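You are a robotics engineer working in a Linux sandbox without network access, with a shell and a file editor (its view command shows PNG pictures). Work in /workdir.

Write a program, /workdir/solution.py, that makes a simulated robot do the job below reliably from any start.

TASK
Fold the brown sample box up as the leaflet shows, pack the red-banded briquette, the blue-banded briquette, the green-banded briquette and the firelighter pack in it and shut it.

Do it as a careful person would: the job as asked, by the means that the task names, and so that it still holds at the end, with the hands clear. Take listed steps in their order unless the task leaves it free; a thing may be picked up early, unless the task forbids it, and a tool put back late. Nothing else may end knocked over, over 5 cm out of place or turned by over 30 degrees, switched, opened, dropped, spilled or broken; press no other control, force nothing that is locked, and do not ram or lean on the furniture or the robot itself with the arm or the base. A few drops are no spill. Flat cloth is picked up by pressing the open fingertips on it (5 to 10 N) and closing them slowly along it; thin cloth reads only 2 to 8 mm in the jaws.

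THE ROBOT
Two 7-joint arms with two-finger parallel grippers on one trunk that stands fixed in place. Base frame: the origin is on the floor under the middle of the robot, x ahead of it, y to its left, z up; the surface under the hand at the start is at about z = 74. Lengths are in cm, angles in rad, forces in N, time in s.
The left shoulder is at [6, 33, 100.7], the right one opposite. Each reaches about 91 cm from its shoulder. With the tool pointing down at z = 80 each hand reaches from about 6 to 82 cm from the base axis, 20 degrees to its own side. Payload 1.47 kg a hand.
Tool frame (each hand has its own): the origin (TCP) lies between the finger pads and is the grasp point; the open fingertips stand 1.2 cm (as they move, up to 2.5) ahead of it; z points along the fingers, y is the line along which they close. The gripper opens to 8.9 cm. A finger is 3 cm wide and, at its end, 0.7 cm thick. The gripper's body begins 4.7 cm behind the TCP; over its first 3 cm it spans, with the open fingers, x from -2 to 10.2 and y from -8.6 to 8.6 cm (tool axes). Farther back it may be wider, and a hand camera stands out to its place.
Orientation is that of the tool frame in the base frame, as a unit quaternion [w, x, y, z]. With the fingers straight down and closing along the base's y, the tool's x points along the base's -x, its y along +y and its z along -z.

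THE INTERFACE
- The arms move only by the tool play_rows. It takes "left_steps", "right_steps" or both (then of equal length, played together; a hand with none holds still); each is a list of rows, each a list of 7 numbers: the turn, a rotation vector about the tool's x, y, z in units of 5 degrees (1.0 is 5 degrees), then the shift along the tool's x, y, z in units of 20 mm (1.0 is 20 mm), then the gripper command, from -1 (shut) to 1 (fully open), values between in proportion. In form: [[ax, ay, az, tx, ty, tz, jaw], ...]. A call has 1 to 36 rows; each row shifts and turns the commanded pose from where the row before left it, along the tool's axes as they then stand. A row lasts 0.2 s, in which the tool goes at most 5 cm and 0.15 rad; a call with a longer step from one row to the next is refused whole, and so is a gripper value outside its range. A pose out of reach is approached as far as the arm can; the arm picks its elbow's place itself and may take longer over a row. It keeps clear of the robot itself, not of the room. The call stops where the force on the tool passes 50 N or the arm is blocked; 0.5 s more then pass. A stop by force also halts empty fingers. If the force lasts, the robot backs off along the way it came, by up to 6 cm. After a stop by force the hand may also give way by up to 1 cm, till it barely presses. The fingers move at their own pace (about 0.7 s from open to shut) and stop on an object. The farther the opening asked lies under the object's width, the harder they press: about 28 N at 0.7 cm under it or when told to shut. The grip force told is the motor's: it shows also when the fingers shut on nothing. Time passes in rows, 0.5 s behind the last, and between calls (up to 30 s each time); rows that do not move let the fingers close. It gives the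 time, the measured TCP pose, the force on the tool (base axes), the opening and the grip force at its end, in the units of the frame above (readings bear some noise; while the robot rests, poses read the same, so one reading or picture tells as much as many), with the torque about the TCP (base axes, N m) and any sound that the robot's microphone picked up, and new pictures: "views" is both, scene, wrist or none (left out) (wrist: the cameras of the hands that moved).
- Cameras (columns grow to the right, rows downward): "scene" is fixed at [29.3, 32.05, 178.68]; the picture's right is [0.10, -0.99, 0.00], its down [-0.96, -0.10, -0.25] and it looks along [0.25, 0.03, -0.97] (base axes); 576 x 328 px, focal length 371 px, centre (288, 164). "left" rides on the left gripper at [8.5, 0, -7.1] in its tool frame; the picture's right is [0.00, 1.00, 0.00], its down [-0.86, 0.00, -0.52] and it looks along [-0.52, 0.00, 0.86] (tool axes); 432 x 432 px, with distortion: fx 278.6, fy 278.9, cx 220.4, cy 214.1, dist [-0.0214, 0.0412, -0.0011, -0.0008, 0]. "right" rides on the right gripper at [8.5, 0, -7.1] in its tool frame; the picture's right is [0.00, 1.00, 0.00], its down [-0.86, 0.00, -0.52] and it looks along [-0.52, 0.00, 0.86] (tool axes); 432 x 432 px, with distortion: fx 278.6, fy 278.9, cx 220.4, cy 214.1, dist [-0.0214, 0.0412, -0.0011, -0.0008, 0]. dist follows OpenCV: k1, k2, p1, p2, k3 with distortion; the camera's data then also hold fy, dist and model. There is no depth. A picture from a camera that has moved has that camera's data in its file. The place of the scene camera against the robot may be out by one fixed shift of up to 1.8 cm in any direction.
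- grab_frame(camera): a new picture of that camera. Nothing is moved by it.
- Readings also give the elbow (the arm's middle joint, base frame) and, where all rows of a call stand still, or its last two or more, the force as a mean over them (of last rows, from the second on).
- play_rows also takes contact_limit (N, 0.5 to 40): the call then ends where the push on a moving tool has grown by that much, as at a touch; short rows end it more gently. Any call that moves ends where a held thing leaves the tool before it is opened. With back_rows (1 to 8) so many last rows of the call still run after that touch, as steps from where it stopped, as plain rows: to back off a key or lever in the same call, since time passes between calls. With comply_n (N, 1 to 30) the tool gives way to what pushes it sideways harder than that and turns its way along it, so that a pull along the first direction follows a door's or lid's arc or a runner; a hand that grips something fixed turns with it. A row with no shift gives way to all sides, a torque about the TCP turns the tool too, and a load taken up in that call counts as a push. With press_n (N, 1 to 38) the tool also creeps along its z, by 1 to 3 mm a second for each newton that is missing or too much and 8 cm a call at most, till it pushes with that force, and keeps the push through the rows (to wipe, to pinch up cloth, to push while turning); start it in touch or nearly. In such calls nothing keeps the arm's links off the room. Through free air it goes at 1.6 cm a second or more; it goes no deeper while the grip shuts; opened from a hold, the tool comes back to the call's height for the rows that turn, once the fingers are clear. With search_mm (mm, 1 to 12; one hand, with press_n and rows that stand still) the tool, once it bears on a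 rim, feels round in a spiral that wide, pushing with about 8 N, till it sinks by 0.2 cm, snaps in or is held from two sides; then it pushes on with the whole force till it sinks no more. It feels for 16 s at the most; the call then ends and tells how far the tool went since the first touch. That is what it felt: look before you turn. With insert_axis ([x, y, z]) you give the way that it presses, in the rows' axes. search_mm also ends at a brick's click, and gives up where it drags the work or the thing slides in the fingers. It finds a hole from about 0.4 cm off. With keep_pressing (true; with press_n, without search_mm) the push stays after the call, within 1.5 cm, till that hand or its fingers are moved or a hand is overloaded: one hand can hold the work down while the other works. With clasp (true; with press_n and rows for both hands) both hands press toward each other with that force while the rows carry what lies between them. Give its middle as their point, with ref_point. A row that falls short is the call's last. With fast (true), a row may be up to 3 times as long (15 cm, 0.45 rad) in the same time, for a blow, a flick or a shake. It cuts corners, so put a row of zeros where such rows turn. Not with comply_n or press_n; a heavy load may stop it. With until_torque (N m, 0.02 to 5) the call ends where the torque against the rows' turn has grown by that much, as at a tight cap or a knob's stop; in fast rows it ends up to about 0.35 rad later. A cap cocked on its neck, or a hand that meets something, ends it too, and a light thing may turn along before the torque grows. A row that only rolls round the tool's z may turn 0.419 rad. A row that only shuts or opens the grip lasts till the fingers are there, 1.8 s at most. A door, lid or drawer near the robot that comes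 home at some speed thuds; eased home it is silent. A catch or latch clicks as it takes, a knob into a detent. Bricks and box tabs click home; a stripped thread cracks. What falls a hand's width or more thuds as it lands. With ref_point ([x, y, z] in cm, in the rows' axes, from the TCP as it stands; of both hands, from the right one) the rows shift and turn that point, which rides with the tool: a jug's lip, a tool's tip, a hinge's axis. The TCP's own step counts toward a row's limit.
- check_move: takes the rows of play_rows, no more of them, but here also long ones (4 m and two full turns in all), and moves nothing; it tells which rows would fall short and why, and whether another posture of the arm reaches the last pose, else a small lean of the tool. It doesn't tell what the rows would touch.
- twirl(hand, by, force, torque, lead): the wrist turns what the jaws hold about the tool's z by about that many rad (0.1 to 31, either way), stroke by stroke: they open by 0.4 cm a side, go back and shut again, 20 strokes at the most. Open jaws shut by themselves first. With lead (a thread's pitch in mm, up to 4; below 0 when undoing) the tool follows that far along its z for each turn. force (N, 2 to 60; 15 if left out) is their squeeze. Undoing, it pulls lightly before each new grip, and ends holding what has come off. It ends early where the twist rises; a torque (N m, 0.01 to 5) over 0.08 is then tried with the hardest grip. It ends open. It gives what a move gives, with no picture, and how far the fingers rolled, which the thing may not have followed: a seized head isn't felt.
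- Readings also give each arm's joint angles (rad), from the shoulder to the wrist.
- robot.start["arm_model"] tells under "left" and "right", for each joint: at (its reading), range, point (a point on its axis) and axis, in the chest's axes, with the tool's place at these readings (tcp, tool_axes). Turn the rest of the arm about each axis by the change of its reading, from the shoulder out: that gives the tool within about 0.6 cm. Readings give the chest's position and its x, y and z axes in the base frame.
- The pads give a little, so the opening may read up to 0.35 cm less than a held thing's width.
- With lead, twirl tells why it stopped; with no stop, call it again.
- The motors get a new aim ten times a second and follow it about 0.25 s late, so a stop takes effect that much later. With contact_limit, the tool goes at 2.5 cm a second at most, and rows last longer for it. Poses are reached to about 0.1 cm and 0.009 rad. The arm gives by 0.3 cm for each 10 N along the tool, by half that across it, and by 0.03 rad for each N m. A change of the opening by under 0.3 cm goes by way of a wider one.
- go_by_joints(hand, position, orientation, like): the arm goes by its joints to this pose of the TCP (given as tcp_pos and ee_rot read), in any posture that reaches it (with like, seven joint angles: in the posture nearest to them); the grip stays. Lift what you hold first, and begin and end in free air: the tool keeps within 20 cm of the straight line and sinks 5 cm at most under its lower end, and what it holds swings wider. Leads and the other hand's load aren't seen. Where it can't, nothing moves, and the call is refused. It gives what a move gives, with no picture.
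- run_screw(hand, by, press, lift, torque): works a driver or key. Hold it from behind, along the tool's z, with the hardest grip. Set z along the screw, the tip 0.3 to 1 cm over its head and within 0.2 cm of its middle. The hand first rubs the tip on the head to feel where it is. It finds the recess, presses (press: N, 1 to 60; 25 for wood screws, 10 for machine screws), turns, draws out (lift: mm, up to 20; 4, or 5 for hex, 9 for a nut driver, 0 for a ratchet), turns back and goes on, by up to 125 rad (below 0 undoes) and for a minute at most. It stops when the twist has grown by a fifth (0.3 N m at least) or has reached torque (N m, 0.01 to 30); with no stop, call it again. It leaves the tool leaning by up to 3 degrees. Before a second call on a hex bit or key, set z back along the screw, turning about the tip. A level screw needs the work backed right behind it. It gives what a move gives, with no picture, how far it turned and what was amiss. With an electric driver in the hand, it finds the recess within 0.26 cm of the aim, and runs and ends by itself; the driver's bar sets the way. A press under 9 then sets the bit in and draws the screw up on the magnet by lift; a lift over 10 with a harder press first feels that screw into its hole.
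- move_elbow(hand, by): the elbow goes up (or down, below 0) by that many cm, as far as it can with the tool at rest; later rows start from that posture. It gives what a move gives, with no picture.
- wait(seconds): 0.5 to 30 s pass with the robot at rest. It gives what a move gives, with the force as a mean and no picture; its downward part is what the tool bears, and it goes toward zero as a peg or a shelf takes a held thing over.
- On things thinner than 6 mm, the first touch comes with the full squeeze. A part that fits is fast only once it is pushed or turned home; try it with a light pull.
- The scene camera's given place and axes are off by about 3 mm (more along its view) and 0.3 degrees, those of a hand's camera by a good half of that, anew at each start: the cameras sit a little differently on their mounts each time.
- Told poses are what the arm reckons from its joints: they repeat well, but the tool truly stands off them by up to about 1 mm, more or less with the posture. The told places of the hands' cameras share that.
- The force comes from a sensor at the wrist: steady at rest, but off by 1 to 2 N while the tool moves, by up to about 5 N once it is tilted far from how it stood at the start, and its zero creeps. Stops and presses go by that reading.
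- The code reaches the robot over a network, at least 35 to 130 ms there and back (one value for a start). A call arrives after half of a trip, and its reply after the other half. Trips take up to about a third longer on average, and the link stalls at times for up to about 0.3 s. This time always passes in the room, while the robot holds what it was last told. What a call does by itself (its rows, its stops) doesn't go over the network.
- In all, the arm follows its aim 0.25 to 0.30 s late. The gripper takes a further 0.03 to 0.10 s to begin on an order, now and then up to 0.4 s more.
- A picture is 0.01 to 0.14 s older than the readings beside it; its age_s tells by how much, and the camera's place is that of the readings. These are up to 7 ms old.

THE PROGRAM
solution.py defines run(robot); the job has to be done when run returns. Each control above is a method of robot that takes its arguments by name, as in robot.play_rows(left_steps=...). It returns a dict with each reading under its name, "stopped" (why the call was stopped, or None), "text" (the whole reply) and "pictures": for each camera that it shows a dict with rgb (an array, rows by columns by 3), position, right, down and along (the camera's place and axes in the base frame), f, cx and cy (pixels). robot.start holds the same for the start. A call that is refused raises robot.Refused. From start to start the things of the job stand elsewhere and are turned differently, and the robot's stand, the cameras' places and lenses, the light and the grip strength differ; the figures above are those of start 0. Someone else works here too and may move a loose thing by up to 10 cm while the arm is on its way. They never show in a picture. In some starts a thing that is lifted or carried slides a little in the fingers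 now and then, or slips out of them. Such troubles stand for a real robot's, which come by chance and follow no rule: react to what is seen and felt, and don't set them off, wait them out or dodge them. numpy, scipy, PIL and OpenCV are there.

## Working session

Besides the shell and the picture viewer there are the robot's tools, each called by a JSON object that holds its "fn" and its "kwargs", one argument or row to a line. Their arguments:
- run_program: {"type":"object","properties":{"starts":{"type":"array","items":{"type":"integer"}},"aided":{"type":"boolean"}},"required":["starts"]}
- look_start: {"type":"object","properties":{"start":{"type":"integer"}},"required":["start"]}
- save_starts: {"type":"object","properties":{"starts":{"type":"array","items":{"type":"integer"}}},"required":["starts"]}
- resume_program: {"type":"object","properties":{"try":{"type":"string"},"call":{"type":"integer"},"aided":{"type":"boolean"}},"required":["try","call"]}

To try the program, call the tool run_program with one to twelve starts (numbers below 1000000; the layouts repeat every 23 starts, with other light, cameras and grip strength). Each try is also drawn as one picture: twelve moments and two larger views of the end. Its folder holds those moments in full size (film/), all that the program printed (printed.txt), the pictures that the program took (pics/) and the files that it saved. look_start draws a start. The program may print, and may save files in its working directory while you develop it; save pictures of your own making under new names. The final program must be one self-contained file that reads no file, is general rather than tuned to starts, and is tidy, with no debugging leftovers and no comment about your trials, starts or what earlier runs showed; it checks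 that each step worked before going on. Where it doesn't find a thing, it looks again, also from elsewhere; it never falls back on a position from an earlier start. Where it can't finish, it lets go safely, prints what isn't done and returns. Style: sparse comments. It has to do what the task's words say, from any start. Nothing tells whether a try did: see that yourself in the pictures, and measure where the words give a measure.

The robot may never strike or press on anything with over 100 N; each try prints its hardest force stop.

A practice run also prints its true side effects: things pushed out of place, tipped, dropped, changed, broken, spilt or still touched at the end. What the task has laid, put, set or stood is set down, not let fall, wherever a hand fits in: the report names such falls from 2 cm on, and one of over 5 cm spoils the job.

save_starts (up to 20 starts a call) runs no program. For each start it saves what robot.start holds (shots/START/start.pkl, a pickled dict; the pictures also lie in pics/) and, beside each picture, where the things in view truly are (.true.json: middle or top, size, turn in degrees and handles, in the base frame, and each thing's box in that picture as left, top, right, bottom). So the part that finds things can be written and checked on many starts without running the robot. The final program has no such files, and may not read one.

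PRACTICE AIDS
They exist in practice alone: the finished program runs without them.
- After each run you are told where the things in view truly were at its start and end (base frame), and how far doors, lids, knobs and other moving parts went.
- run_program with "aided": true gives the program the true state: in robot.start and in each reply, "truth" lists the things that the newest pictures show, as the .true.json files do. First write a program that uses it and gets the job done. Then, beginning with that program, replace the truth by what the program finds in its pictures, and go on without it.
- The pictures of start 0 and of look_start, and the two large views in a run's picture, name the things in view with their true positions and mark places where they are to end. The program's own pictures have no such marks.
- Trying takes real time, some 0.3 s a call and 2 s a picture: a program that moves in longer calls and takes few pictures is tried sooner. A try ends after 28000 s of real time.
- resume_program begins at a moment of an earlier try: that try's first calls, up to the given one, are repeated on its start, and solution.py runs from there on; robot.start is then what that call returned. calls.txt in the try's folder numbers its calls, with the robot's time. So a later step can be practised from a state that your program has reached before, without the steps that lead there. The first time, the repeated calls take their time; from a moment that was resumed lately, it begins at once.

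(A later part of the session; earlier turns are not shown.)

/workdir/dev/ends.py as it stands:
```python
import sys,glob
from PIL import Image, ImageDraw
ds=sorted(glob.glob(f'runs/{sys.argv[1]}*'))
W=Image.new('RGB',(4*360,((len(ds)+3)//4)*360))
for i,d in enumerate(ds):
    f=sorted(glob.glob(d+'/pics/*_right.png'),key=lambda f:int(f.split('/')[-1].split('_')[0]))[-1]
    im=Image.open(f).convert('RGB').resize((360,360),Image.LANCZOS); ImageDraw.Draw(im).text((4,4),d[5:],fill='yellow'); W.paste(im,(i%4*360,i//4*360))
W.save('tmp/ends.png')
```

```bash
cd /workdir && cat dev/seq.py; cat dev/lastpics.py; ls runs/069_start5011; python3 dev/seq.py 069_start5011 | tail -60
```

```text
import sys,glob,json
for r in sys.argv[1:]:
    out=[]
    for f in sorted(glob.glob(f'runs/{r}/pics/*.json'),key=lambda f:int(f.split('/')[-1].split('_')[0]))[3:]:
        j=json.load(open(f)); n=f.split('/')[-1][:-5].split('_'); p=j['position']
        out.append(f"{n[0]}{n[1][0]}({p[0]:.0f},{p[1]:.0f},{p[2]-74:.0f})")
    print(r,' '.join(out))
import sys,glob,json
from PIL import Image, ImageDraw
d=glob.glob(f'runs/{sys.argv[1]}*')[0]; a,b=int(sys.argv[2]),int(sys.argv[3])
fs=[f for f in sorted(glob.glob(d+'/pics/*.png')) if a<=int(f.split('/')[-1].split('_')[0])<=b and 'scene' not in f][:int(sys.argv[4]) if len(sys.argv)>4 else 12]
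W=Image.new('RGB',(4*340,((len(fs)+3)//4)*340))
for i,f in enumerate(fs):
    im=Image.open(f).convert('RGB').resize((340,340),Image.LANCZOS); j=json.load(open(f[:-3]+'json')); ImageDraw.Draw(im).text((4,4),f.split('/')[-1]+str(j['position']),fill='yellow'); W.paste(im,(i%4*340,i//4*340))
W.save('tmp/last.png')
calls.txt
film
film.png
pics
printed.txt
solution.py
069_start5011 002l(30,51,40) 004r(38,4,33) 023l(52,10,33) 038l(51,11,33) 053l(52,11,33) 068l(51,11,33) 073l(43,19,31) 077l(49,6,31) 080l(35,6,31) 086r(33,13,31) 090r(47,17,31) 094r(45,3,31) 109r(48,-5,30) 121r(48,-3,30) 137l(49,27,30) 149l(49,25,30) 156r(49,5,30) 169l(58,24,30) 180l(58,24,30) 183l(58,24,30) 194l(58,24,30) 203l(58,16,30) 213r(58,-4,30) 224r(58,-4,30) 227r(58,-4,30) 238r(58,-4,30) 241r(54,-2,30) 260r(56,-2,30) 271r(58,-4,30) 280r(58,-4,30) 284r(56,-2,30) 296l(58,24,30) 306l(59,24,30) 312l(59,10,30) 324r(50,-6,30) 336r(55,-6,30) 348l(49,26,30) 359l(48,24,30) 371r(50,-6,30) 382r(48,-4,30) 386r(50,-6,30) 397r(46,-6,30) 402l(62,10,30) 415r(44,-7,30) 428r(50,-7,30) 436l(59,52,21) 452l(60,9,31) 456l(44,27,21) 471l(60,9,31) 483l(60,9,31) 487l(60,29,21) 503l(60,9,31) 514l(60,9,31) 518l(71,56,21) 530l(54,9,34) 542l(60,9,31) 555l(60,9,31) 566l(60,9,31) 569l(70,56,21) 572l(74,53,22) 588l(60,9,31) 591l(60,9,31) 614r(50,-13,24)
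```

```bash
cd /workdir && python3 dev/ends.py 070; for d in runs/070_*; do echo "== $d: $(cat $d/printed.txt | tr '\n' '|')"; done; python3 dev/lastpics.py 069_start5011 514 592 12; cp tmp/last.png tmp/last5011.png; python3 dev/seq.py 069_start5004 | tr ' ' '\n' | tail -22 | tr '\n' ' '
```

```text
== runs/070_start5012: 
== runs/070_start5013: 
== runs/070_start5014: 
== runs/070_start5015: 
== runs/070_start5016: 
== runs/070_start5017: 
== runs/070_start5018: 
== runs/070_start5019: 
== runs/070_start5020: 
== runs/070_start5021: 
== runs/070_start5022: 
== runs/070_start5023: 
393r(51,-6,30) 405r(47,-6,30) 411l(63,10,30) 424r(44,-7,30) 436r(50,-7,30) 444l(67,33,21) 460l(60,9,31) 464l(47,30,21) 479l(60,9,31) 491l(60,9,31) 502l(60,9,31) 514l(60,9,31) 518l(58,51,21) 533l(60,9,31) 545l(60,9,31) 549l(63,53,21) 561l(54,9,34) 566l(63,52,21) 569l(57,51,21) 584l(60,9,31) 587l(60,9,31) 612r(50,-14,24) 
```

View /workdir/tmp/ends.png

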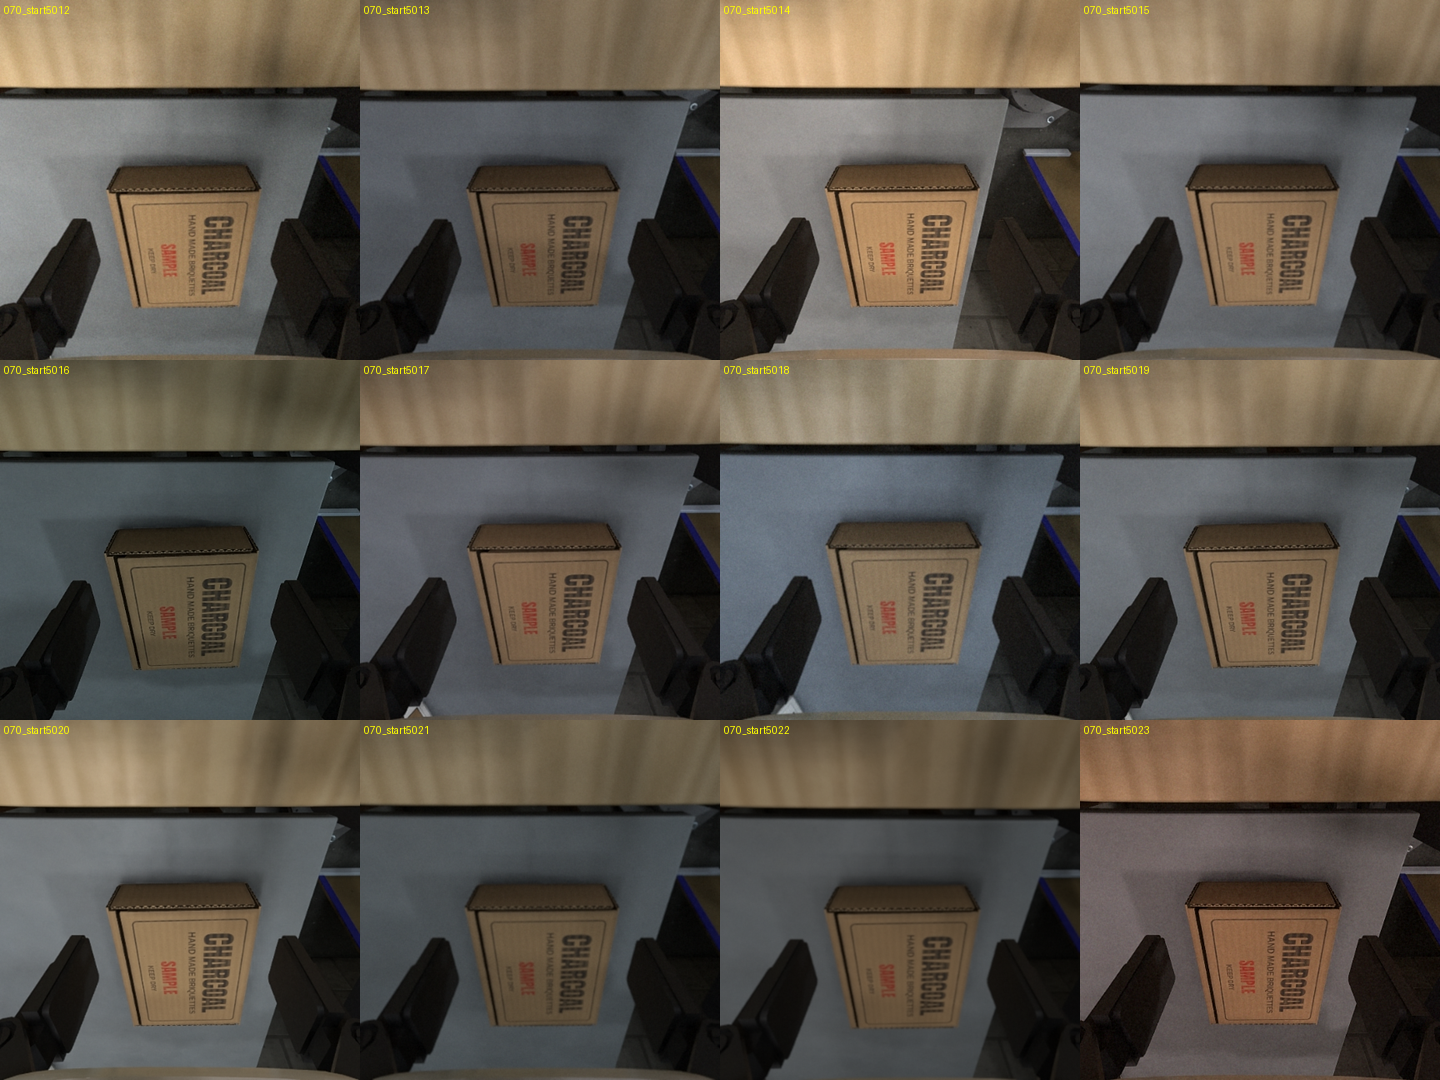

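View /workdir/tmp/last5011.png

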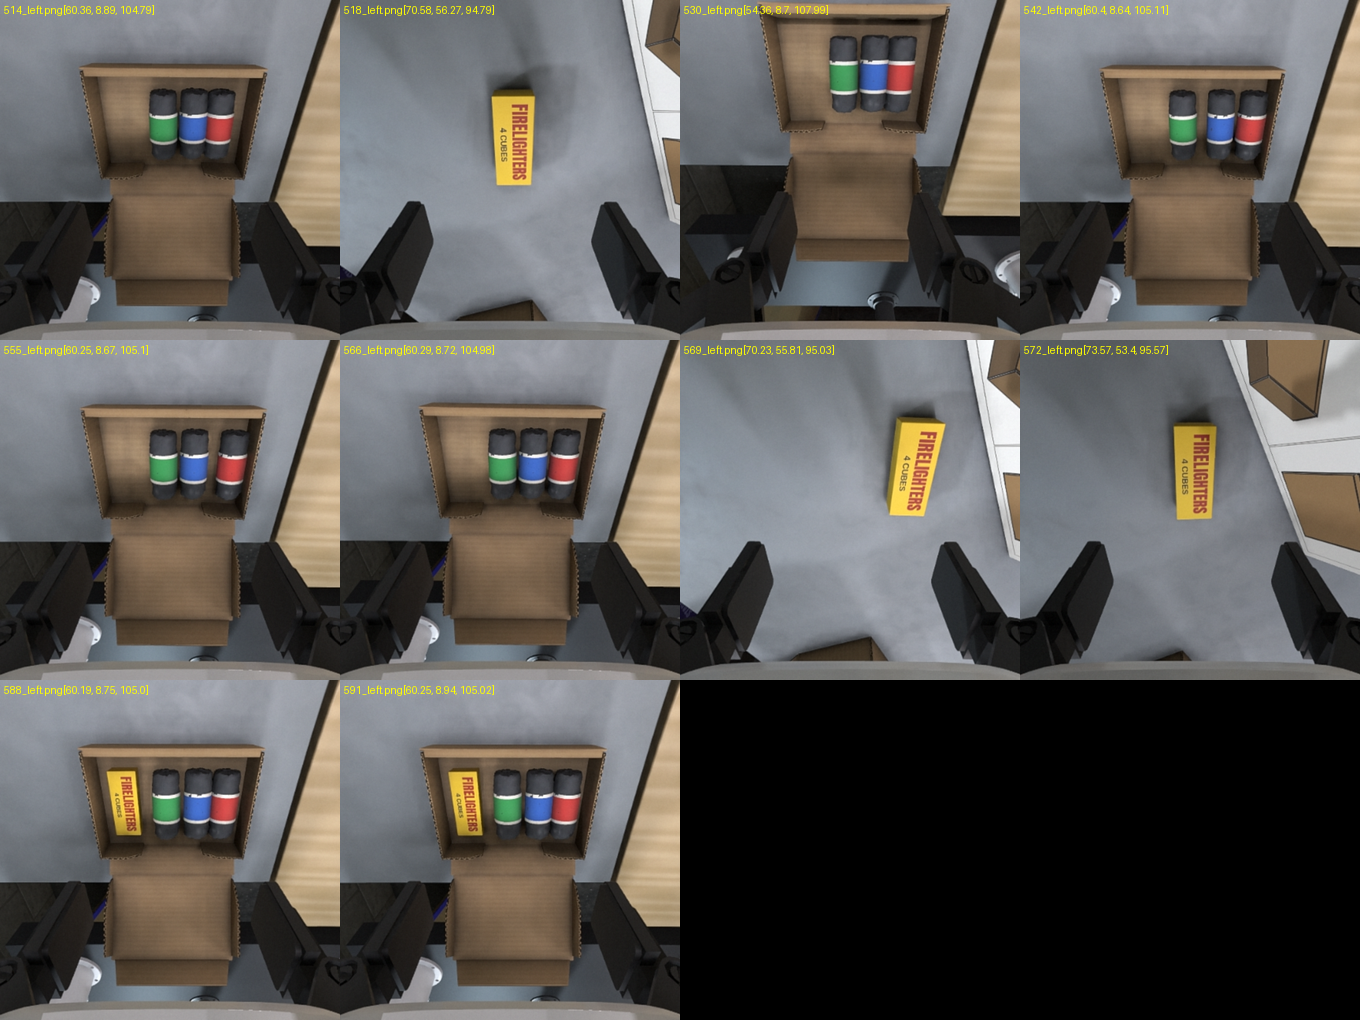

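```bash
cd /workdir && python3 dev/lastpics.py 069_start5004 545 590 8; grep -nE "^ ?5(1[7-9]|2[0-9]|30)\b" runs/069_start5011/calls.txt | cut -c1-260; echo; grep -nE "^ ?5(49|5[0-9]|6[0-1])\b" runs/069_start5004/calls.txt | cut -c1-260
```

```text
517:517 912.0 s play_rows
518:518 913.1 s wait
519:519 913.1 s grab_frame
520:520 914.8 s play_rows
521:521 915.9 s play_rows
522:522 918.5 s play_rows
523:523 920.0 s play_rows
524:524 921.0 s play_rows
525:525 923.6 s play_rows
526:526 925.2 s play_rows
527:527 927.8 s play_rows
528:528 929.6 s play_rows
529:529 931.0 s play_rows
530:530 932.5 s play_rows

549:549 991.4 s play_rows
550:550 992.5 s play_rows
551:551 995.5 s play_rows
552:552 996.3 s play_rows
553:553 1001.7 s play_rows
554:554 1003.6 s go_by_joints
555:555 1004.6 s play_rows
556:556 1005.7 s wait
557:557 1005.8 s grab_frame
558:558 1007.1 s play_rows
559:559 1010.3 s play_rows
```

View /workdir/tmp/last.png

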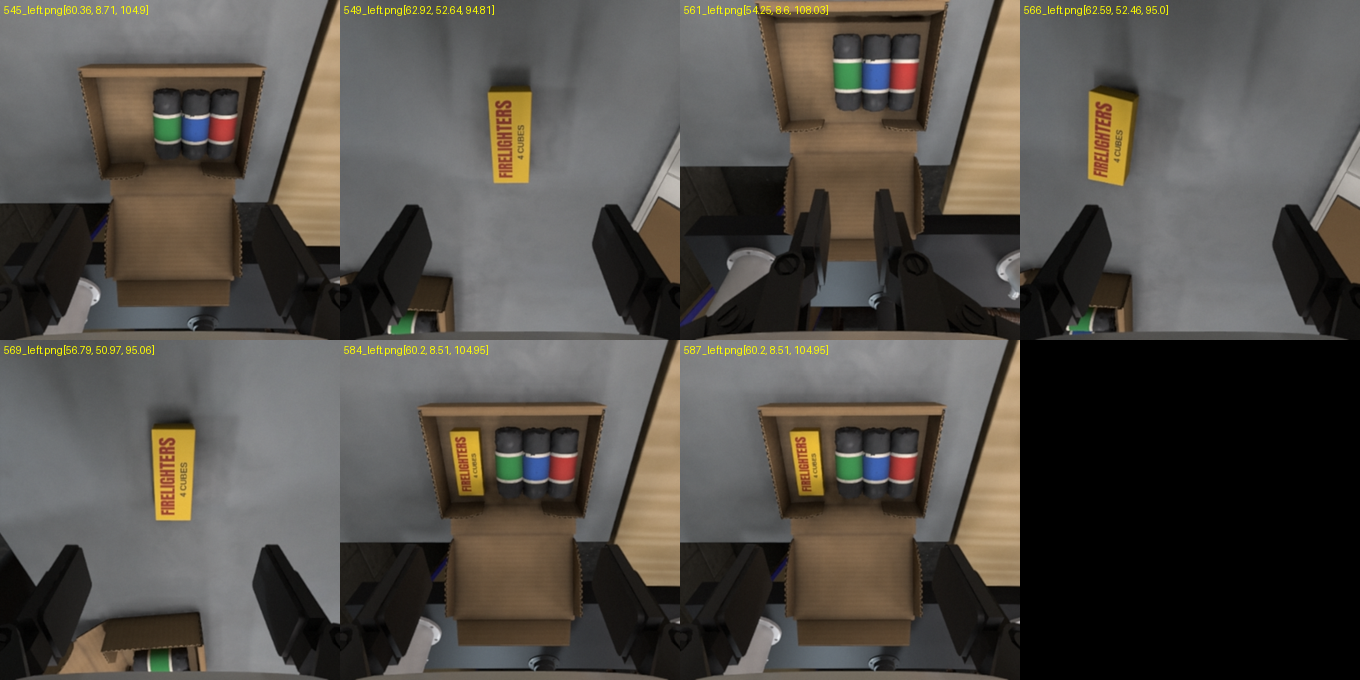

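```bash
cd /workdir && cmp solution.py runs/070_start5023/solution.py && echo "identical to last run"; grep -nE "open\(|pickle|truth|imread|imwrite|np\.load|np\.save|import |print\(" solution.py; echo; grep -nE "#" solution.py | head -80; sed -n '/^def run/,$p' solution.py
```

```text
identical to last run
1:import re
2:from contextlib import suppress
3:from functools import partial
5:import cv2
6:import numpy as np
7:from scipy import ndimage, optimize
8:from scipy.spatial.transform import Rotation
344:def footprint(place):
862:        room = clearance(self.walls() + [footprint(place) for other, place in self.items.items() if other != name])
893:        free = clearance(shapes + [footprint(place) for other, place in self.items.items() if other != name])
895:        spots = {spot: min(free(footprint(spot)), 8) for spot in spots if within_reach(spot.origin)}
998:        names = [name for name, place in self.items.items() if room(footprint(place)) < 0.3]
1373:                print("Trouble:", reason)
1393:        print(f"Not done: {', '.join(title for title, _ in todo)}. Reason: {trouble}.")

def run(robot):
    job = Job(robot)
    todo = job.steps()
    try:
        job.survey()
        while todo:
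            job.attempt(todo[0][1])
            del todo[0]
    except (Trouble, robot.Refused) as trouble:
        print(f"Not done: {', '.join(title for title, _ in todo)}. Reason: {trouble}.")
    if job.table:
        with suppress(Trouble, robot.Refused):
            job.leave()
```

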